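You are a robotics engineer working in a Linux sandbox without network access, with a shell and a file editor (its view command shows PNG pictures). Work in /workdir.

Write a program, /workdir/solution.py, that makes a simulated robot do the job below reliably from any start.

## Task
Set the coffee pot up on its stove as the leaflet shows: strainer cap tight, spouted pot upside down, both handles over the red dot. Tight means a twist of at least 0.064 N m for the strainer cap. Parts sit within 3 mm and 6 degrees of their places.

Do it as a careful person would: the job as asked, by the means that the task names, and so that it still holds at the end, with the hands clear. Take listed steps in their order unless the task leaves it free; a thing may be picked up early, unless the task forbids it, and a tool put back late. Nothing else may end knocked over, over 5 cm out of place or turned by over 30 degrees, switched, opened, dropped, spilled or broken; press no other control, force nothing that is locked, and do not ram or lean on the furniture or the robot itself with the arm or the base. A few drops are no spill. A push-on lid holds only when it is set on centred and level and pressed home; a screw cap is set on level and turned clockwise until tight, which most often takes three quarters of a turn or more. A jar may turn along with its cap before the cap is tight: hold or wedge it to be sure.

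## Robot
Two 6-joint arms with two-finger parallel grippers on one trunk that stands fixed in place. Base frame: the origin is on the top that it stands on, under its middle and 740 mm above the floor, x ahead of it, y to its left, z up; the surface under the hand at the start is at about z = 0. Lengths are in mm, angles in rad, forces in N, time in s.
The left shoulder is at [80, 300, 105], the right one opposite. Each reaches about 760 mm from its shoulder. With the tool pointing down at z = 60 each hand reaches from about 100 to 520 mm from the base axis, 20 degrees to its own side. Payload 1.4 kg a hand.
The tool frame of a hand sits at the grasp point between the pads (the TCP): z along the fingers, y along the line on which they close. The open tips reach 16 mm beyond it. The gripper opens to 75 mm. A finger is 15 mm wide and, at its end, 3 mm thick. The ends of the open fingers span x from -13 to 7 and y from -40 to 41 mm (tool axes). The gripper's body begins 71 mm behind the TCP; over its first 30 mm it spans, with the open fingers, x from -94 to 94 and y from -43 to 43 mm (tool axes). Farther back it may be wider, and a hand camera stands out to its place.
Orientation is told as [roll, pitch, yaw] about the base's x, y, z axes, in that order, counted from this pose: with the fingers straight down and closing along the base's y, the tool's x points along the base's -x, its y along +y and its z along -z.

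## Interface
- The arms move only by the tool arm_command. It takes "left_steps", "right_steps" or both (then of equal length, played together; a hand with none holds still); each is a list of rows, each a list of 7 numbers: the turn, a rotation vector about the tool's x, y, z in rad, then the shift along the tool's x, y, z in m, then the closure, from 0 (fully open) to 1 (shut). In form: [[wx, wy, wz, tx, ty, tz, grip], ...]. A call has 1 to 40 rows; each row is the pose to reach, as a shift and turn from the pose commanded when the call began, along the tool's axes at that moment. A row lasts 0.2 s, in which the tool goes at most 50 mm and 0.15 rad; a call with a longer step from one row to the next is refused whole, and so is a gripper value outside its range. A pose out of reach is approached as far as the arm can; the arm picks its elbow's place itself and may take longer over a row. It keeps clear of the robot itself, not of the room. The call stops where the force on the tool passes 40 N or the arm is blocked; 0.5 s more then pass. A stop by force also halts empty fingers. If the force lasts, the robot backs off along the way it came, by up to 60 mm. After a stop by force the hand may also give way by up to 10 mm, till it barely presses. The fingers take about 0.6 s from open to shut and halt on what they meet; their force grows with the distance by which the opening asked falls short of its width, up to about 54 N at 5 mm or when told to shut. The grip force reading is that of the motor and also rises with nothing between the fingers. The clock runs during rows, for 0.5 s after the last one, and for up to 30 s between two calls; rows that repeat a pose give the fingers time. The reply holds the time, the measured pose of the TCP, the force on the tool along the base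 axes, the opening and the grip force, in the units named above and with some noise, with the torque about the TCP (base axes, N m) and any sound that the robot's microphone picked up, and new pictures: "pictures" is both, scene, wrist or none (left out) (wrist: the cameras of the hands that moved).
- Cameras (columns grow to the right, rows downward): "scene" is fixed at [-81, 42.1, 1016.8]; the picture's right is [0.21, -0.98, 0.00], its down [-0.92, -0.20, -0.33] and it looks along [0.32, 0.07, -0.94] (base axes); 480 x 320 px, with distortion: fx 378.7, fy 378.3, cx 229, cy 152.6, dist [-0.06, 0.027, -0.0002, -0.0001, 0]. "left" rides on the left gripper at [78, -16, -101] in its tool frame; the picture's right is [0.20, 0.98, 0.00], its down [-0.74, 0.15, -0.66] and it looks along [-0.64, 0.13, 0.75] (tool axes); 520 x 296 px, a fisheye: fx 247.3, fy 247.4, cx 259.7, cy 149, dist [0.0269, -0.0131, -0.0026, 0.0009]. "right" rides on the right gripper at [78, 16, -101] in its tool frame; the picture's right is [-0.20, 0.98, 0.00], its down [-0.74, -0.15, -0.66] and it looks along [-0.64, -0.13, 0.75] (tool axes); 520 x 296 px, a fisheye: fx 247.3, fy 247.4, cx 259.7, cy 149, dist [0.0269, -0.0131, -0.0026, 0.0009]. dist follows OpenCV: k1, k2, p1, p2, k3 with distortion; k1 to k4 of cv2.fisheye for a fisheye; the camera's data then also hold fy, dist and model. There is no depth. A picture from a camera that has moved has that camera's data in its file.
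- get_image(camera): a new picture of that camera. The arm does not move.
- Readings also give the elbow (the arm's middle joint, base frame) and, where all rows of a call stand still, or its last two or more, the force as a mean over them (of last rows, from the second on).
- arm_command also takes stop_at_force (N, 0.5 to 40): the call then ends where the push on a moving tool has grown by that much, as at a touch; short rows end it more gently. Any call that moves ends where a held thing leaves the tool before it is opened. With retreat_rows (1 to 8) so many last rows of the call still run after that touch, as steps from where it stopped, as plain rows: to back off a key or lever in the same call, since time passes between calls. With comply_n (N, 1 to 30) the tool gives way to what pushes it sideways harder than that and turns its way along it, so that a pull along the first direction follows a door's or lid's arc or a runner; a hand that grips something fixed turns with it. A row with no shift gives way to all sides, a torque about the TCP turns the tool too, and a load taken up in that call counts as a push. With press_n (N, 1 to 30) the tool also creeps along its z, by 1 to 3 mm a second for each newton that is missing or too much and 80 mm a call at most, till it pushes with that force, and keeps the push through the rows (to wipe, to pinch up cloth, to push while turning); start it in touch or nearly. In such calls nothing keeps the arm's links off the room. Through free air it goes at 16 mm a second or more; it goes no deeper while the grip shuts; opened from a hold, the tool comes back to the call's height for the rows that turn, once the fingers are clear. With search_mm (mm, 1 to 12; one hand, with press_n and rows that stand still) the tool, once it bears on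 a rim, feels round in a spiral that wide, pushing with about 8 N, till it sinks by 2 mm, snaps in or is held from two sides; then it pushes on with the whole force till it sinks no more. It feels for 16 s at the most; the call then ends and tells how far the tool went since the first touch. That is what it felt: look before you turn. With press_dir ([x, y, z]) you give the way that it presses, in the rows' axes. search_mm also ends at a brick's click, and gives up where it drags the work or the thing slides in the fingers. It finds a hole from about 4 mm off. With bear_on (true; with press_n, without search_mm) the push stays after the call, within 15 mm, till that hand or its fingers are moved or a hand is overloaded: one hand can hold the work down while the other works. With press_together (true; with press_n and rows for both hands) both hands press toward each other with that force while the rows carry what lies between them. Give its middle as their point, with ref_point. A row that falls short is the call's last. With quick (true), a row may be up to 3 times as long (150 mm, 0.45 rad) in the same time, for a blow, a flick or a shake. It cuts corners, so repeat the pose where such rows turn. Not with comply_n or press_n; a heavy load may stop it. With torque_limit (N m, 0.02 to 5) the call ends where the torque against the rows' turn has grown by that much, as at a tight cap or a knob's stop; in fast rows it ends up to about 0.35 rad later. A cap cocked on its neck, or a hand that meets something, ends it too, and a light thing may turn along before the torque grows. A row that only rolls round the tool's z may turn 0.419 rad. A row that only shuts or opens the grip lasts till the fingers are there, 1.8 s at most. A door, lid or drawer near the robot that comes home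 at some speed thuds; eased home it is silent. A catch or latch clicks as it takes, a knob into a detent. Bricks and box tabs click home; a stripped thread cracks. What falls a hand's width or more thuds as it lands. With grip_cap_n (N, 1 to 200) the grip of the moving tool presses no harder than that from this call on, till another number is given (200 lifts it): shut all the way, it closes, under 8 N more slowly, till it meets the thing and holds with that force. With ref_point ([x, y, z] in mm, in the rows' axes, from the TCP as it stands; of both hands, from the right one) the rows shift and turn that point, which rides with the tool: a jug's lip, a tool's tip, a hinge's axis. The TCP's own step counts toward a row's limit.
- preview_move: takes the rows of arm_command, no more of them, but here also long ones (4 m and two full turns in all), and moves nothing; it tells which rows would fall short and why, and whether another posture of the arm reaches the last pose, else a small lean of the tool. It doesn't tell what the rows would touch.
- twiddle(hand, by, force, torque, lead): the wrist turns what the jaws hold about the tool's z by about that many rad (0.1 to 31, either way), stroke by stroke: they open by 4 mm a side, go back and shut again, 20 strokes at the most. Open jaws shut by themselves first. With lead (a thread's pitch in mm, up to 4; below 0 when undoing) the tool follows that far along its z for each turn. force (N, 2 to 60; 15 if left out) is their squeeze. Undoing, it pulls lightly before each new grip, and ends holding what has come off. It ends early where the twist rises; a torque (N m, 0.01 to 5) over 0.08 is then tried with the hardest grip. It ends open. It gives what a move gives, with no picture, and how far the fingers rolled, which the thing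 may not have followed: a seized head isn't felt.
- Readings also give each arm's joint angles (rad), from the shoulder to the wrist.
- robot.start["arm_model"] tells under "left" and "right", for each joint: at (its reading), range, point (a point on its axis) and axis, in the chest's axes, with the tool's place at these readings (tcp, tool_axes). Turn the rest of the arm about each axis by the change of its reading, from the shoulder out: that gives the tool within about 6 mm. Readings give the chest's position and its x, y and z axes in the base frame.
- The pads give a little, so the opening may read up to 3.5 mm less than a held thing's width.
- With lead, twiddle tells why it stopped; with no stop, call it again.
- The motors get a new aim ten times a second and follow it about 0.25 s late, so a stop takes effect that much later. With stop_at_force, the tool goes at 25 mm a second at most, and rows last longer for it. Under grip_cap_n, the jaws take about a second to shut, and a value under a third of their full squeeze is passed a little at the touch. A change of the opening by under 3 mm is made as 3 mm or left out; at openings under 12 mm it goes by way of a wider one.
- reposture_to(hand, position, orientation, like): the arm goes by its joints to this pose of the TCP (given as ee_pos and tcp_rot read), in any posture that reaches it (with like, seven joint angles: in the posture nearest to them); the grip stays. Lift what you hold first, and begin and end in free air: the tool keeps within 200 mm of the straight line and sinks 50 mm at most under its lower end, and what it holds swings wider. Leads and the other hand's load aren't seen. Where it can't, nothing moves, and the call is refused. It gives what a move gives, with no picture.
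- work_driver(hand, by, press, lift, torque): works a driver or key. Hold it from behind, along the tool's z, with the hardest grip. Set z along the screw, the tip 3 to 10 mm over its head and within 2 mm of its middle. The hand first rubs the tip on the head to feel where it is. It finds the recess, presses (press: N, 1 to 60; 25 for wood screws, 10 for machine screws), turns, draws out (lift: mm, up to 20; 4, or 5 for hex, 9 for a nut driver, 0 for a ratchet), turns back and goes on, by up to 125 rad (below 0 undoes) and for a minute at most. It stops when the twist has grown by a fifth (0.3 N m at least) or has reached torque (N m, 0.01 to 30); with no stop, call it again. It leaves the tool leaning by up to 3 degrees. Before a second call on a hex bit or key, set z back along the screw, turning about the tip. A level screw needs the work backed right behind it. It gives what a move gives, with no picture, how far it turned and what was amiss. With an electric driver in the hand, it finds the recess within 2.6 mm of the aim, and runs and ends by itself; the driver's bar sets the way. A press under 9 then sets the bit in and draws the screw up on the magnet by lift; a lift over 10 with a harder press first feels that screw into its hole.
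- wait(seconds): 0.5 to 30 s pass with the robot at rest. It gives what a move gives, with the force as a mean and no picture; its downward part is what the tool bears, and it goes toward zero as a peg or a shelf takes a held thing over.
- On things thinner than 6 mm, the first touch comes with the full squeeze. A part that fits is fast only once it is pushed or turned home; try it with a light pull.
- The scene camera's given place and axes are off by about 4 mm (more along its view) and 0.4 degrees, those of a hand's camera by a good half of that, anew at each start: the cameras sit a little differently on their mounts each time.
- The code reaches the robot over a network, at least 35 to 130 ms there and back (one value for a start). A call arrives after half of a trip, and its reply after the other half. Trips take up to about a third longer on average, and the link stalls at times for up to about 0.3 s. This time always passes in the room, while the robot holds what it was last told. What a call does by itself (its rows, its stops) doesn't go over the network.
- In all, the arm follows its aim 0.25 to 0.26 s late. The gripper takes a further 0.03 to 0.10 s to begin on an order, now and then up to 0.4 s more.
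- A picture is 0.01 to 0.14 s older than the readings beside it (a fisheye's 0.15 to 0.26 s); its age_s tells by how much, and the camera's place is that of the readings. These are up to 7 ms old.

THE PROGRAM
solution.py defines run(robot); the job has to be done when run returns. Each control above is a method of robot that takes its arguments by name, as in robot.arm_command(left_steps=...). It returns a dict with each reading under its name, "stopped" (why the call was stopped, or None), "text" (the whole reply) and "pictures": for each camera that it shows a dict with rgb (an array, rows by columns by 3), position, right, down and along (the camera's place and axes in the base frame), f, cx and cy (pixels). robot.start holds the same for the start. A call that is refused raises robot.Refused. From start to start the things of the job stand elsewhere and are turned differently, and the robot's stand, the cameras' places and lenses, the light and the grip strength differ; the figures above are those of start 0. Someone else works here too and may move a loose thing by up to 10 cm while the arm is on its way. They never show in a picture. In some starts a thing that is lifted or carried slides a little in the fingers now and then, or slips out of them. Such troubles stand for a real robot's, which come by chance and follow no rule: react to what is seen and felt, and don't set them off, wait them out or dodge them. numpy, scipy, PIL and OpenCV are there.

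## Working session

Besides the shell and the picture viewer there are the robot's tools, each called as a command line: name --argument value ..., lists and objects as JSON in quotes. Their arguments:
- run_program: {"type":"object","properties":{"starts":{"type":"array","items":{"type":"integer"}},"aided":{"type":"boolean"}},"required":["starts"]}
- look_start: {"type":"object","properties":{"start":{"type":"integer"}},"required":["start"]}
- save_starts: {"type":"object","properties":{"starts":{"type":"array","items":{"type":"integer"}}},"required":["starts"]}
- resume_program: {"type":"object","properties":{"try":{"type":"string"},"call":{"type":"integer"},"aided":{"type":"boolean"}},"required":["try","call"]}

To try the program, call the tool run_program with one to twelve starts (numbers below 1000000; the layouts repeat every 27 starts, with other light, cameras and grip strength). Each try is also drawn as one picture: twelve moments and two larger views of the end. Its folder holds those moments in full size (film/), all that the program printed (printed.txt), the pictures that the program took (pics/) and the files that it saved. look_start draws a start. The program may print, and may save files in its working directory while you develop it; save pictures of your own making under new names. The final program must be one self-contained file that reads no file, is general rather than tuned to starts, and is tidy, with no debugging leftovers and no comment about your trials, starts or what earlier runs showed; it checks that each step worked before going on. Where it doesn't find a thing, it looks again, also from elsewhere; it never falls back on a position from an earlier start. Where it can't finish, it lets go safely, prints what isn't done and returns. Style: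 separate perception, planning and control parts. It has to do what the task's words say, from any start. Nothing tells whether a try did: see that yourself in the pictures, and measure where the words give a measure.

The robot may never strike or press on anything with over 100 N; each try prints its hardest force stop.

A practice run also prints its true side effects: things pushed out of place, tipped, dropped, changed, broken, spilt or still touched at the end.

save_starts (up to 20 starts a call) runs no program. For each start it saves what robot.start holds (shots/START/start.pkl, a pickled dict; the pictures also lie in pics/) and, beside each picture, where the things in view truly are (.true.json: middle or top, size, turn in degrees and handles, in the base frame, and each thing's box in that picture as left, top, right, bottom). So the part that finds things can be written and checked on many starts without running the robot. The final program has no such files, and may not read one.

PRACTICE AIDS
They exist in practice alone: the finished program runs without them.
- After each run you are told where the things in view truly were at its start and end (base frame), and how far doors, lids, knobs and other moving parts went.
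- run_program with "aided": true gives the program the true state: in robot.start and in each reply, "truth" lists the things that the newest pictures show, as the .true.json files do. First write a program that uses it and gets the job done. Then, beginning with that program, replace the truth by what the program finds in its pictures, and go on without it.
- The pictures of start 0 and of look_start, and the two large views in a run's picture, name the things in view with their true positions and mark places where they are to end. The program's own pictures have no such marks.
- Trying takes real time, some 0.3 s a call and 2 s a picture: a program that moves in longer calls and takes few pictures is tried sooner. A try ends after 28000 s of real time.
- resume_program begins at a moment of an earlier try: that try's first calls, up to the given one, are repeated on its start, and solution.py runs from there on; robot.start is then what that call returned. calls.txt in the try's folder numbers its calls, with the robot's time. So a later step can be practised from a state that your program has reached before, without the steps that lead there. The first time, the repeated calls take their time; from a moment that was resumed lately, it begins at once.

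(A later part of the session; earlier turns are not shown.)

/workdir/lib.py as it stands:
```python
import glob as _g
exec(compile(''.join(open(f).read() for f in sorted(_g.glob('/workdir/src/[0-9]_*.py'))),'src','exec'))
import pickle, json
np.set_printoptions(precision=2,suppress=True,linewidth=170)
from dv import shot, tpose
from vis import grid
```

```bash
cd /workdir && cat src/7_control.py src/5_eyes.py
```

```text
# ======================================================================================
# Control
# ======================================================================================

# The most that a row moves: the TCP in mm, the tool and any joint in rad.
BRISK, CARRYING, GENTLE = (38, 0.125, 0.16), (22, 0.08, 0.11), (5, 0.04, 0.04)
MAX_ROWS = 40


class Lag:
    """How far each joint stays behind its command: by a bias, and by friction against its way."""

    def __init__(self):
        self.values = np.column_stack([[0, 0, 0.004, 0, 0, 0], [0.005, 0.009, 0.009, 0.008, 0.005, 0.006]])
        self.covariances = np.tile(np.diag([0.004, 0.002]) ** 2, (6, 1, 1))

    def expected(self, ways):
        return self.values[:, 0] - ways * self.values[:, 1]

    def loosen(self, bias):
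        self.covariances += np.diag([bias, bias / 4]) ** 2

    def learn(self, ways, lags, scatter):
        for j in np.nonzero(ways)[0]:
            row = np.array([1.0, -ways[j]])
            shared = self.covariances[j] @ row
            gain = shared / (row @ shared + scatter ** 2)
            self.values[j] += gain * np.clip(lags[j] - row @ self.values[j], -0.01, 0.01)
            self.covariances[j] -= np.outer(gain, shared)
        self.values[:, 1] = self.values[:, 1].clip(0.001, 0.03)


class Arm:
    """Drives one arm, so that its tool truly gets where it is sent."""

    def __init__(self, robot, eyes, hand):
        self.robot, self.eyes, self.world, self.hand = robot, eyes, eyes.world, hand
        self.lag = Lag()
        self.commanded = None
        self.closure = 0.0
        self.take(robot.start)

    @property
    def joints(self):
        return self.world.joints[self.hand]

    @property
    def tool(self):
        return self.world.pose_of(self.hand)

    @property
    def opening(self):
        return self.eyes.opening[self.hand]

    @property
    def resting_command(self):
        return self.joints - self.lag.expected(0)

    def take(self, reply):
        """Takes in the readings; the TCP's position is finer than the joint angles."""
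        q = np.array(reply[f"{self.hand}_joint angles"], float)[MOVING_JOINTS]
        miss = reply[f"{self.hand}_ee_pos"] - tool_pose(self.hand, q)[:3, 3]
        self.world.move_joints(self.hand, q + np.linalg.pinv(jacobian(self.hand, q)[:3]) @ miss)
        self.eyes.opening[self.hand] = float(reply[f"{self.hand}_gripper_width"])
        self.reply = reply

    def anchor(self):
        """Commands the pose that the arm has, so that its command is known."""
        self.commanded = tool_pose(self.hand, self.resting_command)
        angles = Rotation.from_matrix(self.commanded[:3, :3] @ DOWN).as_euler("xyz")
        try:
            self.take(self.robot.reposture_to(hand=self.hand, position=self.commanded[:3, 3].tolist(),
                                              orientation=angles.tolist()))
        except self.robot.Refused:
            self.lag.loosen(0.01)

    def play(self, commands, closures=None, **options):
        """Sends joint commands as rows."""
        if self.commanded is None:
            self.anchor()
        tools = [tool_pose(self.hand, q) for q in commands]
        closures = [self.closure] * len(tools) if closures is None else closures
        twists = [to_twist(inverse(self.commanded) @ tool) for tool in tools]
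        rows = [[*map(float, twist[3:]), *map(float, twist[:3] / 1000), float(closure)]
                for twist, closure in zip(twists, closures)]
        try:
            reply = self.robot.arm_command(**{f"{self.hand}_steps": rows}, **options)
        except self.robot.Refused as refusal:
            self.commanded = None
            raise Trouble(f"a move of the {self.hand} arm was refused: {refusal}") from refusal
        self.take(reply)
        self.commanded, self.closure = tools[-1], closures[-1]
        if reply["stopped"] or "out of reach" in reply["text"]:
            self.commanded = None
            raise Trouble(f"the {self.hand} arm was stopped: {reply['stopped'] or 'out of reach'}")

    def timed(self, waypoints, speed):
        """Splits joint waypoints into runs of rows, each with a soft start and end."""
        tools = [tool_pose(self.hand, q) for q in waypoints]
        twists = np.array([to_twist(inverse(a) @ b) for a, b in zip(tools, tools[1:])])
        steps = np.column_stack([norm(twists[:, :3]), norm(twists[:, 3:]), np.abs(np.diff(waypoints, axis=0)).max(1)])
        clock = np.concatenate([[0], np.cumsum((steps / speed).max(1) + 1e-6)])
        runs = int(max(clock[-1] / (MAX_ROWS - 8), norm(twists[:, 3:]).sum() / 2.8)) + 1
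        length = clock[-1] / runs
        count = next(n for n in range(1, MAX_ROWS) if self.paces(n).sum() >= length)
        times = np.cumsum(self.paces(count)) * length / self.paces(count).sum()
        return [np.column_stack([np.interp(run * length + times, clock, joint) for joint in waypoints.T])
                for run in range(runs)]

    @staticmethod
    def paces(count):
        return np.minimum(np.minimum(np.arange(1, count + 1), np.arange(count, 0, -1)) / 3, 1)

    def waypoints(self, tools):
        joints = [self.world.joints_at(self.hand, tool) for tool in tools]
        if not all(map(is_in_range, joints)):
            raise Trouble(f"a pose is out of the {self.hand} arm's reach")
        return np.array(joints)

    def leading(self, start, run):
        """Commands that lead each joint by its lag, and the way in which each joint turns last."""
        commands, ways, turning_point = [], np.zeros(6), start
        for q in run:
            has_moved = (np.abs(q - turning_point) > 0.0004) | ((q - turning_point) * ways > 0)
            ways = np.where(has_moved, np.sign(q - turning_point), ways)
            turning_point = np.where(has_moved, q, turning_point)
            commands.append(q - self.lag.expected(ways))
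        return commands, ways

    def follow(self, tools, speed, is_free=True, look=False):
        """Goes through true poses of the tool; at the end the joints slacken."""
        runs = self.timed(np.vstack([self.joints, self.waypoints(tools)]), speed)
        for run in runs:
            start = self.joints
            commands, ways = self.leading(start, run)
            self.play(commands + [commands[-1], commands[-1], run[-1] - self.lag.expected(0)],
                      **({"pictures": "wrist"} if look and run is runs[-1] else {}))
            if is_free:
                extent = min(norm(run[-1] - start), 0.5)
                self.lag.loosen(0.0004 + 0.004 * extent)
                self.lag.learn(ways, self.joints - commands[-1], 0.003 + 0.008 * extent)

    def go(self, tool, speed=GENTLE, **options):
        self.follow(straight_line(self.tool, tool), speed, **options)

    def press_along(self, tools, push):
        """Follows poses while pressing straight down with a force, which stays on.

        Returns the clockwise twist that the hand then exerts, with the friction of its joints, in N m.
        """
        run = self.waypoints(tools)
        commands = [command + press_offset(self.hand, q, push) for command, q in zip(self.leading(run[0], run)[0], run)]
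        self.play(self.ramp_to(commands[0]) + commands[1:] + commands[-1:] * 3)
        return self.reply[f"{self.hand}_wrist_torque"][2]

    def ramp_to(self, command):
        if self.commanded is None:
            self.anchor()
        start = joints_for(self.hand, self.commanded)
        return list(np.linspace(start, command, min(int(np.abs(command - start).max() / 0.025), 25) + 2)[1:])

    def relax(self):
        """Takes a push off."""
        self.play(self.ramp_to(self.resting_command))

    def set_opening(self, opening, rows=3, **options):
        closures = np.linspace(self.closure, 1 - np.clip(opening / FULL_OPENING, 0, 1), rows + 1)[1:].tolist()
        self.play([self.resting_command] * (rows + 2), closures + closures[-1:] * 2, **options)
        self.lag.loosen(0.002)

    def picture(self):
        """The hand's newest picture."""
        pictures = self.reply.get("pictures") or self.robot.get_image(camera=self.hand)["pictures"]
        self.reply = {}
        return self.eyes.prepare(self.hand, pictures[self.hand])


class Crew:
    """Both arms, and what is known of the table."""

    def __init__(self, robot):
        self.robot = robot
        self.world = World()
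        self.eyes = Eyes(self.world)
        self.arms = {hand: Arm(robot, self.eyes, hand) for hand in HANDS}
        self.last_picture = None

    def space(self, hand):
        return Space(self.eyes, hand).mind_other_arm(self.eyes)

    def hands_by_distance(self, name):
        return sorted(HANDS, key=lambda hand: norm(self.world.pose_of(name)[:3, 3] - FOOT[hand]))

    def nearest_hand(self, name):
        return min(HANDS, key=lambda hand: norm(self.world.pose_of(name)[:3, 3] - self.world.pose_of(hand)[:3, 3]))

    def travel(self, hand, tool, margin=ROUTE_MARGIN, look=False):
        """Goes to a pose round everything in the way; if need be, the other arm makes more room."""
        arm = self.arms[hand]
        try:
            route = self.space(hand).route(arm.tool, tool, margin)
        except Trouble:
            self.park(other_hand(hand), 1.3)
            route = self.space(hand).route(arm.tool, tool, margin / 2)
        arm.follow(route, CARRYING if self.world.held_by(hand) else BRISK, look=look)

    def park(self, hand, swing=0.5):
        """Draws an arm up and outward, out of the other one's way."""
        arm, space = self.arms[hand], self.space(hand)
        tool = parking_place(space, swing)
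        if norm(to_twist(inverse(arm.tool) @ tool)) > 30:
            try:
                route = space.route(arm.tool, tool, 25)
            except Trouble:
                route = space.route(arm.tool, tool, ROUTE_MARGIN / 2)
            arm.follow(route, BRISK)

    def look(self, hand, *wanted):
        """Takes in a picture of a hand's camera. Returns the things that were found in it."""
        self.last_picture = self.arms[hand].picture()
        return self.eyes.observe(hand, self.last_picture, wanted)

    def view(self, hand, name, turn=0.0, margin=25):
        """Goes to look at a thing from close by. Tells whether it was found; None if out of reach."""
        self.park(other_hand(hand))
        point = carry(self.world.pose_of(name), (0, 0, THINGS[name].height / 2))
        tool = best_view(self.space(hand), point, margin, turn)
        if tool is None:
            return None
        self.travel(hand, tool, margin, look=True)
        return name in self.look(hand, name)


# ======================================================================================
# Perception: from pictures to the estimate
# ======================================================================================

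CANS = ("boiler", "pot")
TABLE_AREA = (-200, -860, 760, 860)
SEARCH_ORDER = {"stove": 0.48, "burner": 0.28, "boiler": 0.45, "pot": 0.45, "basket": 0.4, "cap": 0.38}

# How a thing may move unnoticed, and from how many pixels on that is believed.
SLID_IN_FINGERS, PUSHED_ON_SEAT = (np.array([2.5, 0.3, 3, 0.015, 0.1, 0.06]), 1.0), (spread_of(3, 4, 0.1, 0.12), 2.0)


def on_table(across, yaw):
    """The doubt about a thing that stands on the table."""
    return spread_of(across, 0.05, 0.0005, yaw)


def trust(fit):
    return 0.0 if fit is None or fit.surprise > 30 else fit.support


class Eyes:
    """Keeps the estimate up to date from pictures."""

    def __init__(self, world):
        self.world = world
        self.opening = dict.fromkeys(HANDS, FULL_OPENING)
        self.wood = {}
        self.leaflet = None
        self.fixtures = MAST + ARM_STANDS
        self.confirmed = set()
        self.mistakes = []
        self.table_points = [(0.0, 0.0), *(foot[:2] for foot in FOOT.values())]

    def balls_of(self, hand):
        return arm_balls(hand, self.world.joints[hand], finger_balls(self.opening[hand]), self.world.pose_of(hand))

    def solids_of(self, name):
        frame = self.world.pose_of(name)
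        return [solid.placed(frame) for solid in THINGS[name].solids]

    def prepare(self, camera, data):
        """The picture, with what the robot and the fixtures hide marked in it."""
        picture = Picture(data, self.wood.get(camera))
        self.wood[camera] = picture.wood
        if camera in HANDS:
            self.world.move_joints(camera, joints_for(camera, picture.pose @ inverse(CAMERA_IN_TOOL[camera])))
            picture.pose = self.world.pose_of((camera, "camera"))
            picture.mask_fingers(inverse(self.world.value[camera, "camera"]), self.opening[camera])
        else:
            for hand in HANDS:
                picture.mask_balls(self.balls_of(hand))
            picture.mask_solids(MAST + ARM_STANDS)
        return picture

    def find_leaflet(self, picture):
        found = find(picture, picture.materials(), LEAFLET_PATCHES, (-500, -1000, 1000, 1000), 12, 90, 0.2)[0]
        if found.score > 0.2:
            self.leaflet = upright(found.x, found.y, 0, found.yaw)
            # The wall is taken to be close behind the leaflet, unless the arms are farther back.
            balls = np.vstack([self.balls_of(hand) for hand in HANDS])
            depth = max(WALL_BEHIND_LEAFLET, (carry(inverse(self.leaflet), balls[:, :3])[:, 1] + balls[:, 3]).max() + 15)
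            self.fixtures += [solid.placed(self.leaflet) for solid in LEAFLET_SOLIDS + [WALL.placed(upright(y=depth))]]

    def materials_in(self, picture):
        """The materials in a picture, but for those that are printed on the leaflet."""
        usable = picture.usable.copy()
        if self.leaflet is not None:
            picture.mask_solids([solid.placed(self.leaflet) for solid in LEAFLET_SOLIDS])
        materials, picture.usable = picture.materials(), usable
        return materials

    def map_table(self, picture):
        """Notes where a picture shows bare table."""
        spots = lattice(range(60, 500, 20), range(-460, 461, 20), [0])
        wood = sample(self.materials_in(picture)["wood"], picture.project(spots[:, None] + ring(20, 0, 12)))
        self.table_points += list(spots[wood.min(1) > 0.3, :2])

    def is_on_table(self, spot, margin):
        things = [self.world.pose_of(name)[:2, 3] for name in self.confirmed if self.world.parent[name] is None]
        hull = cv2.convexHull(np.float32(self.table_points + things))
        return cv2.pointPolygonTest(hull, (float(spot[0]), float(spot[1])), True) > margin

    def scan(self, picture, doubt):
        """Searches the whole table for the things that are not known yet."""
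        materials, fixtures = self.materials_in(picture), SolidSet(self.fixtures)
        for name in [name for name in SEARCH_ORDER if name not in self.world.things()]:
            kinds = CANS if name in CANS else [name]
            finds = [found for kind in kinds for found in find(
                picture, materials, THINGS[kind].patches, TABLE_AREA, 4, 48 if THINGS[kind].has_yaw else 1, count=5)]
            for found in sorted(finds, reverse=True):
                place = upright(found.x, found.y, 0, found.yaw)
                is_mistake = any(other in kinds and norm(spot - place[:2, 3]) < 30 for other, spot in self.mistakes)
                if (found.score > SEARCH_ORDER[name] and not is_mistake and not self.is_taken(place, name)
                        and fixtures.distances(np.array([[found.x, found.y, 15]])).min() > 10):
                    self.world.put(name, None, place, on_table(doubt, 0.12))
                    break

    def forget(self, name):
        """Gives up a thing's place. A find that was never confirmed is not taken again."""
        if name not in self.confirmed:
            self.mistakes.append((name, self.world.pose_of(name)[:2, 3]))
        for lost in self.world.with_riders(name):
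            self.confirmed.discard(lost)
            del self.world.parent[lost]

    def unevenness(self, picture, name):
        """How mottled a can's top is: the boiler is open there, the pot shows its flat bottom."""
        points = np.vstack([ring(radius, 60, radius) for radius in range(3, 25, 3)])
        pixels = picture.project(carry(self.world.pose_of(name), points))
        is_shown = sample(picture.usable, pixels) > 0.99
        light = np.log(sample(cv2.GaussianBlur(picture.channels[BLUE], (0, 0), 1), pixels, 1.0))[is_shown]
        x, y, _ = points[is_shown].T
        terms = np.column_stack([x ** 0, x, y, x * x, x * y, y * y])
        return np.abs(light - terms @ np.linalg.lstsq(terms, light, rcond=None)[0]).mean()

    def outline_of(self, name, picture, in_camera):
        """The thing's edges that nothing hides."""
        eye = inverse(in_camera)[:3, 3]
        outline = Outline(THINGS[name].edges, eye, self.world.parent[name] is None)
        points = carry(picture.pose @ in_camera, outline.points)
        is_hidden = sample(picture.usable, picture.project(points)) < 0.5 if len(points) else np.zeros(0, bool)
        for solid in THINGS[name].solids:
            is_hidden |= solid.hides(outline.points, eye, -1.5)
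        for other in set(self.world.things()) - {name}:
            for solid in self.solids_of(other):
                is_hidden |= solid.hides(points, picture.pose[:3, 3], 0.5)
        outline.keep(~is_hidden)
        return outline

    def fit(self, name, picture, guess, spread):
        outline = self.outline_of(name, picture, guess)
        if (~outline.is_faint).sum() < 12 or norm(guess[:3, 3]) > 450:
            return None
        fit = fit_edges(picture, outline, guess, spread)
        return fit if len(fit.slopes) else None

    def observe(self, hand, picture, wanted):
        """Fits what a hand's picture shows, and searches for the wanted things. Returns those found."""
        world, seen = self.world, set()
        for name in dict.fromkeys([*wanted, *(name for name in THINGS if name in self.confirmed)]):
            if world.parent[name] is not None:
                is_seen = self.follow(hand, picture, name, may_have_slipped=name in wanted)
            else:
                is_sure = np.trace(world.doubt(name, (hand, "camera"))[:3, :3]) < 8 ** 2
                is_seen = is_sure and self.follow(hand, picture, name)
                if not is_seen and (name in wanted or (is_sure and self.is_gone(hand, picture, name))):
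                    is_seen = self.seek(hand, picture, name)
            if is_seen:
                seen.add(name)
        return seen

    def fit_in_place(self, hand, picture, name, shift=np.zeros(6)):
        """Fits a thing about where it is expected, allowing for a shift."""
        world, camera = self.world, (hand, "camera")
        picture.pose = world.pose_of(camera)
        spread = world.doubt(name, camera) + world.slack(name, shift)
        return self.fit(name, picture, world.relative(name, camera)[0], spread)

    def is_gone(self, hand, picture, name):
        """Whether a thing's place is in plain view, and the thing is not there."""
        fit = self.fit_in_place(hand, picture, name)
        return fit is not None and len(fit.slopes) > 30 and fit.support < 0.25

    def follow(self, hand, picture, name, may_have_slipped=False):
        """Corrects the estimate by a thing that is about where it is expected. Tells whether it is."""
        fit = self.fit_in_place(hand, picture, name)
        if may_have_slipped and fit is not None and trust(fit) < 0.8:
            shift, least = SLID_IN_FINGERS if self.world.parent[name] in HANDS else PUSHED_ON_SEAT
            shifted = self.fit_in_place(hand, picture, name, shift)
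            if trust(shifted) > max(trust(fit) + 0.2, 0.65):
                if trust(fit) == 0 or pixels_between(fit, shifted) > least:
                    self.world.loosen(name, shift)
                    fit = shifted
                elif trust(fit) < 0.5:
                    return True
        if trust(fit) < 0.5:
            return False
        self.world.correct(name, (hand, "camera"), fit.pose, fit.information, fit.pull)
        return True

    def seek(self, hand, picture, name, reach=130):
        """Searches the table round a thing's last place for it, and fits it there."""
        world, camera, thing = self.world, (hand, "camera"), THINGS[name]
        picture.pose = world.pose_of(camera)
        x, y = world.pose_of(name)[:2, 3]
        for found in find(picture, self.materials_in(picture), thing.patches,
                          (x - reach, y - reach, x + reach, y + reach), 3, 60 if thing.has_yaw else 1, count=3):
            place = upright(found.x, found.y, 0, found.yaw if thing.has_yaw else yaw_of(world.pose_of(name)))
            if found.score < 0.2 or self.is_taken(place, name):
                continue
            guess = inverse(picture.pose) @ place
            fit = self.fit(name, picture, guess, self.spread_after_find(name, camera, guess))
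            if fit and fit.support > 0.55:
                miss = to_twist(inverse(world.relative(name, camera)[0]) @ fit.pose)
                expected = world.doubt(name, camera) + np.diag(spread_of(0.5, 2, 0.03, 0.03) ** 2)
                if miss @ np.linalg.solve(expected, miss) > 16:
                    world.put(name, None, place, on_table(60, 0.6))
                world.correct(name, camera, fit.pose, fit.information, fit.pull)
                return True
        return False

    def is_taken(self, place, name):
        """Whether another thing is known to be there."""
        solids = [solid for other in self.world.things() if other != name and self.world.parent[other] is None
                  for solid in self.solids_of(other)]
        return bool(solids) and SolidSet(solids).distances(carry(place, [(0, 0, 10)])).min() < 12

    def spread_after_find(self, name, camera, guess):
        """What stays in doubt once it is known where in the picture a thing shows."""
        top = pose((0, 0, THINGS[name].patches[0][1][0, 2]))
        ray = inverse(guess @ top)[:3, 3]
        across = (np.eye(3) - np.outer(unit(ray), unit(ray))) @ adjoint(inverse(top))[:3]
        information = across.T @ across / 3 ** 2 + np.diag([0, 0, 0, 0, 0, 1 / 0.08 ** 2])
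        spread = self.world.doubt(name, camera) + np.diag(on_table(60, 0.6) ** 2)
        return np.linalg.solve(np.eye(6) + spread @ information, spread)
```

```bash
cd /workdir && cat src/3_perception.py src/4_tracking.py
```

```text
# ======================================================================================
# Perception: pictures
# ======================================================================================

def ramp(values, start, end):
    return np.clip((values - start) / (end - start), 0, 1)


def sample(image, pixels, outside=0.0):
    pixels = np.asarray(pixels, np.float32)
    rows = pixels.reshape(len(pixels), -1, 2)
    return cv2.remap(image, rows[..., 0], rows[..., 1], cv2.INTER_LINEAR,
                     borderValue=outside).reshape(pixels.shape[:-1])


class Picture:
    """A picture with its lens, balanced on the colour of the table."""

    def __init__(self, data, usual_wood=None):
        axes = np.array([data["right"], data["down"], data["along"]], float).T
        self.pose = pose(data["position"], Rotation.from_matrix(axes).as_matrix())
        self.focal = np.array([data["f"], data.get("fy", data["f"])])
        self.centre = np.array([data["cx"], data["cy"]])
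        self.distortion = np.array(data.get("dist", np.zeros(5)), float)
        self.is_fisheye = data.get("model") == "fisheye"
        rgb = np.asarray(data["rgb"], np.float32) + 4
        self.wood = self.table_colour(rgb, usual_wood)
        self.balanced = rgb / self.wood
        red, green, blue = np.moveaxis(self.balanced * np.float32([165, 135, 95]), -1, 0)
        self.channels = [(red + 2 * green + blue) / 4, red - blue, red - green, blue.copy()]
        self.usable = np.ones(rgb.shape[:2], np.float32)
        if self.is_fisheye:
            rows, columns = np.indices(rgb.shape[:2])
            self.usable[np.hypot(columns - self.centre[0], rows - self.centre[1]) > 250] = 0

    @staticmethod
    def table_colour(rgb, usual):
        red, green, blue = np.moveaxis(rgb, -1, 0)
        tint, hue = (red - blue) / (red + blue), (green - blue) / np.maximum(red - blue, 1)
        wood = (tint > 0.13) & (tint < 0.45) & (hue > 0.48) & (hue < 0.9) & (green > 70)
        if wood.mean() < 0.05:
            return np.float32([169, 139, 99]) if usual is None else usual
        return np.median(rgb[wood], axis=0)

    def pixels(self, points):
        """Where points, given in the camera's frame, show; far outside where they cannot."""
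        x, y, z = np.moveaxis(points, -1, 0)
        k = self.distortion
        if self.is_fisheye:
            radius = np.hypot(x, y) + 1e-9
            angle = np.arctan2(radius, z)
            square = angle ** 2
            scale = angle * (1 + square * (k[0] + square * (k[1] + square * (k[2] + square * k[3])))) / radius
            flat, is_seen = np.stack([x * scale, y * scale], -1), angle < 1.4
        else:
            x, y = x / np.maximum(z, 1), y / np.maximum(z, 1)
            square = x * x + y * y
            scale = 1 + square * (k[0] + square * (k[1] + square * k[4]))
            flat = np.stack([x * scale + 2 * k[2] * x * y + k[3] * (square + 2 * x * x),
                             y * scale + 2 * k[3] * x * y + k[2] * (square + 2 * y * y)], -1)
            is_seen = square < 2.2
        return np.where(is_seen[..., None], flat * self.focal + self.centre, -999.0)

    def project(self, points):
        return self.pixels(carry(inverse(self.pose), points))

    def mask_hull(self, points, grow=0):
        """Marks the hull of points, given in the camera's frame, as of no use."""
        pixels = self.pixels(points)
        pixels = pixels[pixels[:, 0] > -900]
        if len(pixels) > 2:
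            hull = cv2.convexHull(np.round(pixels).astype(np.int32))
            cv2.fillConvexPoly(self.usable, hull, 0)
            if grow:
                cv2.polylines(self.usable, [hull], True, 0, 2 * grow)

    def mask_balls(self, balls):
        for *centre, radius in balls:
            centre = carry(inverse(self.pose), centre)
            if centre[2] > 1.5 * radius:
                self.mask_hull(centre + ring(radius, 0, 10))

    def mask_solids(self, solids):
        for solid in solids:
            self.mask_hull(carry(inverse(self.pose), solid.outline()))

    def mask_fingers(self, tool_in_camera, opening):
        for side, k in itertools.product((-1, 1), range(len(FINGER_PROFILE) - 1)):
            corners = [(x, side * (opening / 2 + y), z) for z, back, front, thick in FINGER_PROFILE[k:k + 2]
                       for x in (back, front) for y in (0, thick)]
            self.mask_hull(carry(tool_in_camera, corners), grow=4)
        self.mask_hull(carry(tool_in_camera, lattice((-98, 10), range(-70, 71, 20), (-66, -90))))

    def materials(self):
        """For each material, from -1 to 1 how well a pixel agrees with it; 0 where hidden."""
        red, green, blue = np.moveaxis(np.log(cv2.GaussianBlur(self.balanced, (0, 0), 0.5)), -1, 0)
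        light, cold = green, blue - red
        reddish = red - green + 0.35 * cold
        metal = ramp(cold, 0.2, 0.4)
        brown = ramp(reddish, 0.02, 0.06) * ramp(light, -0.1, -0.35) * ramp(cold, 0.48, 0.36)
        black = ramp(light, -0.35, -0.75)
        brass = ramp(cold, -0.05, -0.28) * ramp(reddish, 0.1, 0.03)
        chances = {
            "metal": metal, "thin metal": ramp(cold, 0.04, 0.2), "bright metal": metal * ramp(light, -0.55, -0.25),
            "brown": brown, "black": black, "brass": brass, "red": ramp(reddish, 0.12, 0.24),
            "wood": ramp(cold, 0.32, 0.14) * (1 - black) * ramp(reddish, 0.09, 0.05) * (1 - 0.5 * brass)}
        return {name: ((2 * chance - 1) * self.usable).astype(np.float32)
                for name, chance in chances.items()}


# ======================================================================================
# Perception: finding things by their colours
# ======================================================================================

Find = namedtuple("Find", "score x y yaw")


def find(picture, materials, patches, area, step, turns, strictness=0.5, count=1):
    """The best places on the table, within (x0, y0, x1, y1), for a set of coloured patches."""
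    margin = int(max(norm(points[:, :2]).max() for _, points in patches) / step) + 2
    xs, ys = np.arange(area[0], area[2], step), np.arange(area[1], area[3], step)
    grid = np.stack(np.meshgrid(area[0] + step * np.arange(-margin, len(xs) + margin),
                                area[1] + step * np.arange(-margin, len(ys) + margin), [0.0],
                                indexing="ij"), -1)[:, :, 0]
    layers = {(material, z): sample(materials[material], picture.project(grid + (0, 0, z)))
              for material, points in patches for z in set(points[:, 2])}
    best, best_yaw = np.full((len(xs), len(ys)), -1.0), np.zeros((len(xs), len(ys)))
    for yaw in np.arange(turns) * 2 * pi / turns:
        agreements = []
        for material, points in patches:
            cells = np.round(carry(upright(yaw=yaw), points) / step).astype(int) + margin
            agreements.append(sum(layers[material, z][i:i + len(xs), j:j + len(ys)]
                                  for (i, j, _), z in zip(cells, points[:, 2])) / len(points))
        score = (1 - strictness) * np.mean(agreements, 0) + strictness * np.min(agreements, 0)
        best_yaw[score > best] = yaw
        best = np.maximum(best, score)
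    best = cv2.GaussianBlur(best, (0, 0), 0.7)
    finds = []
    for _ in range(count):
        i, j = np.unravel_index(best.argmax(), best.shape)
        finds.append(Find(float(best[i, j]), xs[i], ys[j], best_yaw[i, j]))
        best[np.hypot(*np.meshgrid(xs - xs[i], ys - ys[j], indexing="ij")) < 45] = -1
    return finds


# ======================================================================================
# Perception: fitting a thing's edges in a close picture
# ======================================================================================

# pose: the thing in the camera's frame. information, pull: the normal equations of a twist
# from that pose. support: the share of the edges that was found. surprise: the squared
# distance from the guess, in standard deviations. slopes: how a twist moves the edge points.
Fit = namedtuple("Fit", "pose information pull support surprise slopes")

# These edges show only against some backgrounds or from close by, so they count for no support.
FAINT = ("foot", "close")


class Outline:
    """The points on a thing's edges that can be seen from an eye, in the thing's frame."""

    def __init__(self, edges, eye, is_on_table):
        parts = []
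        for group, edge in enumerate(edges):
            points, outward = edge.points, edge.outward
            if edge.side == "rod":
                outward = unit(np.cross(edge.tangent, eye - points)) * outward.sum(1)[:, None]
                points = points + outward
            view = unit(eye - points)
            facing = (view * unit(outward)).sum(1)
            is_seen = {"far": facing < -0.02, "near": facing > 0.05, "foot": (facing > 0.05) & (not is_on_table),
                       "close": norm(eye - points) < 170}.get(edge.side, facing < 2)
            is_seen &= (view[:, 2] > 0.1) | (edge.side == "rod")
            labels = np.tile([group, edge.channel, edge.look, edge.side in FAINT], (len(points), 1))
            points = points + edge.drift * facing[:, None] * outward
            parts.append(np.hstack([points, outward, edge.tangent, labels])[is_seen])
        self.rows = np.vstack(parts)

    def keep(self, which):
        self.rows = self.rows[which]

    @property
    def points(self):
        return self.rows[:, :3]

    @property
    def groups(self):
        return self.rows[:, 9].astype(int)

    @property
    def is_faint(self):
        return self.rows[:, 12] > 0

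    def is_grey_on_grey(self, picture, pixels, normals):
        """Which points of a metal rim have no warm colour on either side, and so cannot show."""
        sides = [sample(picture.channels[WARMTH], pixels + offset * normals) for offset in (-3, 3)]
        return (self.rows[:, 10] == WARMTH) & (np.maximum(*sides) < 28)

    def trace(self, picture, in_camera):
        """The points' pixels, their normals, and how a twist moves them along these."""
        points = carry(in_camera, self.points)
        pixels = picture.pixels(points)
        slopes = np.stack([picture.pixels(points + 0.1 * axis) - pixels for axis in in_camera[:3, :3].T], -1) * 10
        along = unit(np.einsum("nij,nj->ni", slopes, self.rows[:, 6:9]))
        normals = along[:, ::-1] * (1, -1)
        normals *= np.sign(np.einsum("ni,nij,nj->n", normals, slopes, self.rows[:, 3:6]))[:, None]
        shifts = np.einsum("ni,nij->nj", normals, slopes)
        return pixels, normals, np.hstack([shifts, np.cross(self.points, shifts)])

    def steps(self, picture, pixels, normals, reach):
        """Offsets along the normals, and at each the step in the picture that the edge should make."""
        offsets = np.arange(-reach - 3, reach + 3.1, 0.5)
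        spots = (pixels[:, None, None] + offsets[:, None, None] * normals[:, None, None]
                 + np.array([[-1], [0], [1]]) * (normals[:, ::-1] * (1, -1))[:, None, None])
        profiles = np.array([sample(channel, spots).mean(-1) for channel in picture.channels[:BLUE]])
        slopes = 2 * gaussian_filter1d(profiles, 1.4, order=1)
        own, looks = (self.rows[:, 10].astype(int), np.arange(len(spots))), self.rows[:, 11:12]
        change = np.hypot(slopes[BRIGHTNESS], 0.7 * slopes[WARMTH])
        before = np.pad(maximum_filter1d(change, 11), ((0, 0), (11, 0)))[:, :-11]
        steps = np.select([looks == DARK_LINE, looks == END_OF_SMOOTH],
                          [6 * gaussian_filter1d(profiles[own], 1.8, order=2), (change - 2) * ramp(before, 7, 3.5)],
                          looks * slopes[own])
        return offsets[6:-6], (steps * (sample(picture.usable, spots[:, :, 1]) > 0.99))[:, 6:-6]


def best_twist(offsets, steps, slopes, spread):
    """Searches, by ever closer random draws, for the twist that lays the most points on edges."""
    random = np.random.default_rng(0)
    merit = np.clip(steps / 9, 0, 1)
    root = np.linalg.cholesky(spread + 1e-10 * np.eye(6))
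    slopes = slopes @ root
    draws = np.vstack([np.zeros(6), 1.3 * random.normal(size=(2500, 6))])
    for blur in (3, 2, 1.5, 1, 0.5):
        cells = np.round((slopes @ draws.T - offsets[0]) * 2).astype(int).clip(-1, len(offsets))
        table = np.pad(gaussian_filter1d(merit, blur, axis=1), ((0, 0), (0, 1)))
        scores = np.take_along_axis(table, cells, 1).sum(0) - 0.25 * (draws ** 2).sum(1)
        best = draws[np.argsort(-scores)[:25]]
        jitter = random.multivariate_normal(np.zeros(6), 0.4 * np.cov(best.T) + 1e-4 * np.eye(6), 500)
        draws = np.vstack([best, np.repeat(best, 20, 0) + jitter])
    return root @ draws[0]


def nearest_edges(offsets, steps):
    """For each point the offset of the best step near it, and whether there is one."""
    rows = np.arange(len(steps))
    inner = steps[:, 1:-1]
    is_peak = (inner >= steps[:, :-2]) & (inner > steps[:, 2:]) & (inner > 3.5)
    peak = np.argmax(is_peak * inner * np.exp(-0.5 * (offsets[1:-1] / 1.2) ** 2), 1)
    before, top, after = (steps[rows, peak + k] for k in range(3))
    fine = 0.25 * (before - after) / np.minimum(before - 2 * top + after, -1e-6)
    return np.where(is_peak[rows, peak], offsets[peak + 1] + fine, 9.0), is_peak[rows, peak]


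def edge_biases(groups, normals):
    """How far, in pixels, each edge as a whole may seem grown, shifted or flattened."""
    x, y = normals.T
    shapes = np.column_stack([0.25 * np.ones_like(x), 0.15 * normals, 0.2 * (x * x - y * y), 0.4 * x * y])
    return np.hstack([shapes * (groups == group)[:, None] for group in np.unique(groups)] + [0.1 * normals])


def fit_edges(picture, outline, guess, spread):
    """Fits an outline, from a guess of its pose in the camera with a covariance."""
    pixels, normals, slopes = outline.trace(picture, guess)
    doubt = np.sqrt(np.einsum("ni,ij,nj->n", slopes, spread, slopes).max())
    fitted = guess
    if doubt > 0.5:
        reach = int(min(3.5 * doubt + 2, 20))
        fitted = guess @ from_twist(best_twist(*outline.steps(picture, pixels, normals, reach), slopes, spread))
    for tolerance in (1.5, 1.0, 0.6, 0.45, 0.45):
        pixels, normals, slopes = outline.trace(picture, fitted)
        misses, is_found = nearest_edges(*outline.steps(picture, pixels, normals, 3))
        weights = is_found / (1 + (misses / tolerance) ** 2) / 0.6 ** 2
        columns = np.hstack([slopes, edge_biases(outline.groups, normals)])
        normal = (columns.T * weights) @ np.column_stack([columns, misses])
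        side = np.linalg.solve(normal[6:, 6:-1] + np.eye(len(normal) - 6), normal[6:])
        reduced = normal[:6] - normal[:6, 6:-1] @ side
        information, pull = reduced[:, :6], reduced[:, -1]
        moved = to_twist(inverse(guess) @ fitted)
        twist = np.linalg.solve(np.eye(6) + spread @ information, spread @ pull - moved)
        fitted, pull = fitted @ from_twist(twist), pull - information @ twist
    moved = to_twist(inverse(guess) @ fitted)
    surprise = moved @ np.linalg.solve(spread + 1e-10 * np.eye(6), moved)
    is_shown = (sample(picture.usable, pixels) > 0.99) & ~outline.is_faint
    is_met = is_shown & (np.abs(misses) < 0.8)
    is_due = is_met | (is_shown & ~outline.is_grey_on_grey(picture, pixels, normals))
    support = is_met.sum() / max(is_due.sum(), 0.45 * is_shown.sum(), 10)
    return Fit(fitted, information, pull, support, surprise, slopes[is_shown])


def pixels_between(fit, other):
    """How far apart two fits of a thing lay the greater part of its edges."""
    return np.percentile(np.abs(fit.slopes @ to_twist(inverse(fit.pose) @ other.pose)), 80)


# ======================================================================================
# Perception: the estimate of where everything truly is
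# ======================================================================================

def spread_of(across, up, tilt, yaw):
    return np.array([across, across, up, tilt, tilt, yaw])


JOINT_PLAY = np.array([0.002, 0.002, 0.002, 0.004, 0.004, 0.004])
ARM_ERRORS = {
    "base": spread_of(15, 6, 0.015, 0.012), "camera": np.array([2, 2, 2, 0.004, 0.004, 0.004]),
    "offset": np.array([0.03, 0.03, 0.03, 0.05, 0.05, 0.05]), "play": JOINT_PLAY,
    "gain": np.full(6, 0.003), "sag": np.array([0, 0.004, 0.004, 0.01, 0.01, 0.01])}


def gravity_torques(tool, points, axes):
    """Roughly what the arm's own weight puts on each joint, in N m."""
    centres = np.array([(points[1] + points[2]) / 2, (points[2] + points[3]) / 2, points[3], points[4],
                        0.6 * points[5] + 0.4 * tool[:3, 3]])
    weights = np.array([0.01, 0.009, 0.004, 0.004, 0.008])
    beyond = np.triu(np.ones((6, 5)), -1) * weights
    levers = beyond @ centres - beyond.sum(1)[:, None] * points
    return levers[:, 0] * axes[:, 1] - levers[:, 1] * axes[:, 0]


class World:
    """A Kalman filter over the arms' errors and the things' poses.

    Each thing is kept in the frame of its parent: the table (None), a hand or another thing.
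    """

    def __init__(self):
        names = [(hand, kind) for hand in HANDS for kind in ARM_ERRORS] + list(THINGS)
        self.slot = {name: slice(6 * k, 6 * k + 6) for k, name in enumerate(names)}
        self.covariance = np.zeros((6 * len(names), 6 * len(names)))
        self.joints, self.parent, self.value = {}, {}, {}
        for hand, kind in names[:-len(THINGS)]:
            self.value[hand, kind] = np.zeros(6)
            self.loosen((hand, kind), ARM_ERRORS[kind])
        for hand in HANDS:
            self.parent[hand, "base"], self.value[hand, "base"] = None, pose(FOOT[hand])
            self.parent[hand, "camera"], self.value[hand, "camera"] = hand, CAMERA_IN_TOOL[hand]
        for hand in HANDS:
            # Straight ahead of its foot an arm reads its position within a few millimetres.
            ahead = pose(FOOT[hand] + (300, 0, 90), DOWN)
            self.joints[hand] = joints_for(hand, ahead)
            self.correct(hand, None, ahead, np.diag([1, 1, 1, 0, 0, 0]) / 3 ** 2)

    # --- reading the estimate

    def things(self):
        return [name for name in THINGS if name in self.parent]

    def held_by(self, hand):
        return next((name for name in self.things() if self.parent[name] == hand), None)

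    def with_riders(self, name):
        """A thing and all that it carries."""
        return [name] + [rider for other in self.things() if self.parent[other] == name
                         for rider in self.with_riders(other)]

    def joint_terms(self, hand, q):
        return {"offset": 1.0, "play": 1.0, "gain": q - (0, 0.3, 1.3, 1.2, pi / 2, 0),
                "sag": gravity_torques(*arm_chain(hand, q))}

    def joint_error(self, hand, q):
        return sum(term * self.value[hand, kind] for kind, term in self.joint_terms(hand, q).items())

    def tool_at(self, hand, q):
        """The true pose of the tool at these joint readings."""
        return self.value[hand, "base"] @ pose(-FOOT[hand]) @ tool_pose(hand, q + self.joint_error(hand, q))

    def joints_at(self, hand, tool):
        """The joint readings at which the tool truly has this pose; None beyond reach."""
        true = joints_for(hand, pose(FOOT[hand]) @ inverse(self.value[hand, "base"]) @ tool)
        if true is None:
            return None
        return true - self.joint_error(hand, true - self.value[hand, "offset"])

    def pose_of(self, name):
        if name is None:
            return np.eye(4)
        if name in HANDS:
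            return self.tool_at(name, self.joints[name])
        return self.pose_of(self.parent[name]) @ self.value[name]

    def slopes_of(self, name):
        """How the errors of the estimate twist a frame, in its own axes."""
        if name is None:
            return np.zeros((6, len(self.covariance)))
        if name in HANDS:
            q = self.joints[name]
            true = q + self.joint_error(name, q)
            tool = tool_pose(name, true)
            slopes = adjoint(inverse(tool) @ pose(FOOT[name])) @ self.slopes_of((name, "base"))
            by_joint = np.kron(np.eye(2), tool[:3, :3].T) @ jacobian(name, true)
            for kind, term in self.joint_terms(name, q).items():
                slopes[:, self.slot[name, kind]] = by_joint * term
            return slopes
        slopes = adjoint(inverse(self.value[name])) @ self.slopes_of(self.parent[name])
        slopes[:, self.slot[name]] += np.eye(6)
        return slopes

    def relative(self, name, seen_from):
        """The pose of one frame in another, with its slopes."""
        between = inverse(self.pose_of(seen_from)) @ self.pose_of(name)
        return between, self.slopes_of(name) - adjoint(inverse(between)) @ self.slopes_of(seen_from)

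    def doubt(self, name, seen_from):
        slopes = self.relative(name, seen_from)[1]
        return slopes @ self.covariance @ slopes.T

    # --- changing it

    def slack(self, name, spread):
        """The covariance of a small move. A held thing makes it along and about the tool's axes."""
        is_held = name in THINGS and self.parent[name] in HANDS
        change = adjoint(inverse(self.value[name])) if is_held else np.eye(6)
        return change * np.square(spread) @ change.T

    def loosen(self, name, spread):
        self.covariance[self.slot[name], self.slot[name]] += self.slack(name, spread)

    def put(self, name, parent, local, spread):
        """Forgets what was known of a thing's pose and starts anew."""
        self.parent[name], self.value[name] = parent, local
        self.covariance[self.slot[name]] = self.covariance[:, self.slot[name]] = 0
        self.loosen(name, spread)

    def hand_over(self, name, parent):
        """From now on the thing moves with another parent."""
        local, slopes = self.relative(name, parent)
        change = np.eye(len(self.covariance))
        change[self.slot[name]] = slopes
        self.covariance = change @ self.covariance @ change.T
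        self.parent[name], self.value[name] = parent, local

    def rest(self, name, height, play):
        """Takes in that a part stands level on its parent, at a height and about on its axis."""
        seated = upright(z=height, yaw=yaw_of(self.value[name]))
        self.correct(name, self.parent[name], seated, np.diag(spread_of(play, 0.25, 0.003, np.inf) ** -2))

    def move_joints(self, hand, q):
        """Takes in new readings. The play in a joint is renewed as it turns."""
        kept = np.exp(-np.abs(q - self.joints[hand]) / 0.15)
        slot = self.slot[hand, "play"]
        self.joints[hand] = q
        self.value[hand, "play"] = self.value[hand, "play"] * kept
        self.covariance[slot] *= kept[:, None]
        self.covariance[:, slot] *= kept
        self.loosen((hand, "play"), JOINT_PLAY * np.sqrt(1 - kept ** 2))

    def correct(self, name, seen_from, measured, information, pull=np.zeros(6)):
        """Takes in a measurement of one frame's pose in another."""
        total = np.zeros(len(self.covariance))
        for _ in range(3):
            between, slopes = self.relative(name, seen_from)
            miss = to_twist(inverse(between) @ measured) + slopes @ total
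            shared = self.covariance @ slopes.T
            gain = shared @ np.linalg.inv(np.eye(6) + information @ slopes @ shared)
            change = gain @ (information @ miss + pull) - total
            total += change
            for key, value in self.value.items():
                step = change[self.slot[key]]
                self.value[key] = value @ from_twist(step) if value.ndim == 2 else value + step
        self.covariance -= gain @ information @ shared.T
        self.covariance = (self.covariance + self.covariance.T) / 2
```

```bash
cd /workdir && cat dev_tail.py | head -120; cat lg.py | head -80; cat pl.sh; ls runs | tail -15
```

```text
# ---------------------------------------------------------------- development harness
import pickle as _pk, traceback as _tb, copy as _cp, sys as _sys
np.set_printoptions(precision=2, suppress=True, linewidth=200)
import io as _io
_OUT = _io.StringIO(); _print = print
def print(*a, **k): _print(*a, **k, file=_OUT)
_LOG = []; _S = {'n': 0, 'truth': {}}
def _truth(t):
    n = t['name'].split()[-1]; a = np.radians(t['yaw']); o = {'boiler': -30, 'pot': -14.5, 'stove': -21.5}.get(n, 0)
    return n, np.array([t['centre'][0] + o * cos(a), t['centre'][1] + o * sin(a), t['foot_top_z'][0], t['yaw'], t['tilt']])
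def _where():
    f = _sys._getframe(2); out = []
    while f:
        if isinstance(f.f_locals.get('self'), (Job, Survey, Handling, Screwing)) and f.f_code.co_name[0] != '_': out.append(f.f_code.co_name)
        f = f.f_back
    return '<'.join(out[:3])
class _Robot:
    def __init__(s, r): s.r = r; s.start = r.start; s.Refused = r.Refused
    def __getattr__(s, name):
        def call(**k):
            try: o = getattr(s.r, name)(**k)
            except s.Refused as x: print('#%d REFUSED' % _S['n'], name, x); raise
            _S['n'] += 1
            e = {'n': _S['n'], 'call': name, 'args': k, 'where': _where(), 'reply': {a: b for a, b in o.items() if a not in ('pictures', 'arm_model')}}
            if o.get('pictures'):
                e['pics'] = {c: {**p, 'rgb': cv2.imencode('.png', np.asarray(p['rgb']))[1].tobytes()} for c, p in o['pictures'].items()}
            if 'job' in _S: e['cmd'] = {h: a.commanded for h, a in _S['job'].crew.arms.items()}
            _LOG.append(e)
            if o.get('truth'): _S['truth'] = dict(_truth(t) for t in o['truth'] if 'foot_top_z' in t)
            txt = o.get('text', '')
            snd = [l for l in txt.splitlines() if 'sound' in l.lower() or 'heard' in l.lower()]
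            if o.get('stopped') or snd: print('#%d' % _S['n'], 'STOP/SOUND', o.get('stopped'), snd, e['where'])
            return o
        return call
_SKIP = ('robot', 'eyes', 'world', 'lag', 'reply', 'crew', 'arms', 'survey', 'handling', 'screwing', 'last_picture', 'stack')
def _objects(job):
    o = {'job': job, 'world': job.world, 'eyes': job.eyes, 'survey': job.survey, 'handling': job.handling, 'screwing': job.screwing, 'crew': job.crew, 'stack': job.stack}
    for h, a in job.crew.arms.items(): o[h] = a; o[h + ' lag'] = a.lag
    return o
def checkpoint(_, label, **more):
    more = {k: (tuple(v) if isinstance(v, tuple) else v) for k, v in more.items()}
    print('#%d checkpoint' % _S['n'], label, *(['%s lean %.2f merit %.0f' % (more['transfer'][1], to_polar('left', more['transfer'][2])[4], more['transfer'][0])] if 'transfer' in more else []))
    _LOG.append({'n': _S['n'], 'call': 'checkpoint', 'label': label, 'more': more, 'fixtures': [(f.frame, f.half, f.is_round) for f in _S['job'].eyes.fixtures],
                 'state': _cp.deepcopy({n: {k: v for k, v in o.__dict__.items() if k not in _SKIP and k != 'fixtures'} for n, o in _objects(_S['job']).items()})})
def restore(job, path, n):
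    e = [e for e in _pk.load(open(path, 'rb')) if e['call'] == 'checkpoint' and e['n'] == n][-1]; _S['n'] = n
    for name, o in _objects(job).items(): o.__dict__.update(e['state'].get(name, {}))
    for a in job.crew.arms.values(): a.reply = {}
    job.eyes.fixtures = [Solid(*f) for f in e['fixtures']]
    return e
_fit0, _look0, _init0, _follow0, _press0 = Eyes.fit, Crew.look, Job.__init__, Arm.follow, Arm.press_along
def _fit(s, name, *a, **k):
    f = _fit0(s, name, *a, **k)
    if f: _S.setdefault('fits', []).append('%s %.2f/%d/%.0f' % (name[:3], f.support, len(f.slopes), f.surprise))
    return f
def _look(s, hand, *first):
    _S['fits'] = []; w = s.world
    before = _cp.deepcopy(w.__dict__)
    r = _look0(s, hand, *first)
    _LOG.append({'n': _S['n'], 'call': 'look', 'hand': hand, 'first': first, 'before': before, 'after': _cp.deepcopy({k_: v for k_, v in w.__dict__.items() if k_ != 'covariance'}), 'opening': dict(s.eyes.opening), 'leaflet': s.eyes.leaflet, 'seen': r, 'confirmed': set(s.eyes.confirmed)})
    extra = ''; T = _S['truth']
    for name in first[:1]:
        if name in PARTS and PARTS[name].base in w.things() and w.parent[name] is not None:
            m = _S['job'].stack.miss_of(name)
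            if norm(m[:2, 3]) < 25:
                extra = ' MISS %s y%.1f t%.1f' % (m[:3, 3].round(1), np.degrees(yaw_of(m)) * THINGS[name].has_yaw, np.degrees(-m[2, 0] if name == 'boiler' else tilt_of(m))); b = PARTS[name].base
                if name in T and b in T and 'stove' in T:
                    extra += ' true %s y%.0f t%.0f' % ((rot_z(-radians(T['stove'][3])) @ (T[name][:3] - T[b][:3]) - (0, 0, PARTS[name].seat)).round(1), wrap(radians(T[name][3] - T['stove'][3])) * 57.3 * THINGS[name].has_yaw, T[name][4])
    print('#%d %s %s %s |' % (_S['n'], _where().replace('expect<', '').split('<')[0], hand[0], ','.join(first)), ' '.join(_S['fits']), ('NOT SEEN %s' % (set(first) - r)) if set(first) - r else '', extra)
    return r
def _init(s, robot): _init0(s, robot); _S['job'] = s
def _follow(s, tools, *a, **k):
    q = s.world.joints_at(s.hand, tools[-1]); r = _follow0(s, tools, *a, **k)
    if _VERBOSE: print('#%d   move %s' % (_S['n'], s.hand[0]), 'to', tools[-1][:3, 3].round(0), 'err', (s.tool[:3, 3] - tools[-1][:3, 3]).round(1), 'dq', ((s.joints - q) * 1000).round(0), 'w%.1f' % s.opening)
    return r
def _press(s, tools, push):
    r = _press0(s, tools, push); J = jacobian(s.hand, s.joints); J[:3] /= 1000
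    W = np.linalg.solve(J.T, JOINT_STIFFNESS * (s.joints - joints_for(s.hand, s.commanded) - s.lag.expected(0)))
    print('#%d   press twist %.2f lag-twist %.2f F' % (_S['n'], r, W[5]), s.reply[s.hand + '_wrist_force'], 'err', (s.tool[:3, 3] - tools[-1][:3, 3]).round(1))
    return r
Eyes.fit, Crew.look, Job.__init__, Arm.follow, Arm.press_along = _fit, _look, _init, _follow, _press
_tinit = Trouble.__init__
def _trouble(s, *a):
    Exception.__init__(s, *a); print('#%d TROUBLE' % _S['n'], a, '<'.join(f.name for f in _tb.extract_stack()[::-1][1:7]))
Trouble.__init__ = _trouble
_VERBOSE = False
_run0 = run
def run(robot):
    try: (globals().get('experiment') or _run0)(_Robot(robot))
    except Exception: print(_tb.format_exc())
    finally:
        try:
            T = _S['truth']; T.update(_truth(t) for t in robot.get_image(camera='scene').get('truth') or [] if 'foot_top_z' in t)
            if 'stove' in T: print('FINAL', ' '.join('%s %.1f/%.0f/y%.0f/t%.0f' % (n[:3], norm(T[n][:2] - T['stove'][:2]), T[n][2], wrap(radians(T[n][3] - T['stove'][3])) * 57.3 * THINGS[n].has_yaw, T[n][4]) for n in PARTS if n in T), 'calls', _S['n'])
        except Exception as x: print('nofinal', x)
        print('END', [s.words for s in _S['job'].open_steps()][:1] if 'job' in _S else ''); open('log.txt', 'w').write(_OUT.getvalue())
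        _pk.dump(_LOG, open('log.pkl', 'wb'))
        _print('END', [s.words for s in _S['job'].open_steps()][:1] if 'job' in _S else '', _OUT.getvalue().count('TROUBLE'), 'troubles', 'CRASH' * ('Traceback' in _OUT.getvalue()))
from lib import *
import glob,sys
def folder(run):
    a=str(run).split('_'); return glob.glob('/workdir/runs/%03d_start%s'%(int(a[0]),a[1] if len(a)>1 else '*'))[0]
def load(run):
    d=folder(run); L=pickle.load(open(d+'/log.pkl','rb'))
    for e in L:
        for c,p in e.get('pics',{}).items(): p['rgb']=cv2.imdecode(np.frombuffer(p['rgb'],np.uint8),1)
    return L
def calls(L): return {e['n']:e for e in L if 'reply' in e}
def looks(L): return {e['n']:e for e in L if e['call']=='look'}
def truth(e):
    out={}
    for t in e['reply'].get('truth') or []:
        n=t['name'].split()[-1]; out[n]=np.r_[tpose(n,t)[:2],t['foot_top_z'],t['yaw'],t['tilt']]
    return out
def rebuild(L,n,which='after'):
    k=looks(L)[n]; w=World(); w.__dict__.update({a:(dict(b) if isinstance(b,dict) else b.copy()) for a,b in k['before'].items()})
    if which=='after': w.__dict__.update({a:dict(b) for a,b in k['after'].items()})
    e=Eyes(w); e.opening=dict(k['opening']); e.leaflet=k['leaflet']; h=k['hand']
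    return w,e,h,e.prepare(h,calls(L)[n]['pics'][h])
def draw(L,n,scale=1,over=True):
    c=calls(L)[n]; im=cv2.resize(list(c['pics'].values())[0]['rgb'][...,::-1],None,fx=scale,fy=scale,interpolation=cv2.INTER_CUBIC).copy()
    if n in looks(L) and over:
        w,e,h,p=rebuild(L,n)
        for name in w.things():
            g=w.relative(name,(h,'camera'))[0]; o=e.outline_of(name,p,g)
            for u in p.pixels(carry(g,o.points)): cv2.circle(im,tuple(int(x) for x in ((u+.5)*scale-.5)*8),8 if scale>1 else 5,(0,255,0),-1,cv2.LINE_AA,3)
    cv2.putText(im,str(n),(40,20),0,.6,(255,0,255),2); return im
if __name__=='__main__':
    L=load(sys.argv[1]); ns=[int(x) for x in sys.argv[2].split(',')]; sc=float(sys.argv[3]) if len(sys.argv)>3 else 1
    for n in ns: print(n,{k:v.round(0).tolist() for k,v in truth(calls(L)[n]).items() if k!='leaflet'} if len(sys.argv)>4 else '')
    cv2.imwrite('v/a.png',grid([draw(L,n,sc) for n in ns],3 if sc<=1 else 2))
#!/bin/bash
# pl.sh RUN_START from to : print log lines
r=${1%%_*}; s=${1##*_}; d=$(printf "/workdir/runs/%03d_start%s" $r $s); f=$d/log.txt; [ -f $f ] || f=$d/printed.txt
awk -v a=$2 -v b=$3 '{ if ($1 ~ /^#/) n=substr($1,2)+0; if (n>=a && n<=b && NF) print }' $f | sed 's/look_at_work/law/; s/  */ /g' | cut -c1-${4:-170}
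028_start4
028_start6
028_start7
029_start0
029_start1
029_start10
029_start11
029_start12
029_start13
029_start14
029_start2
029_start3
029_start5
029_start8
029_start9
```

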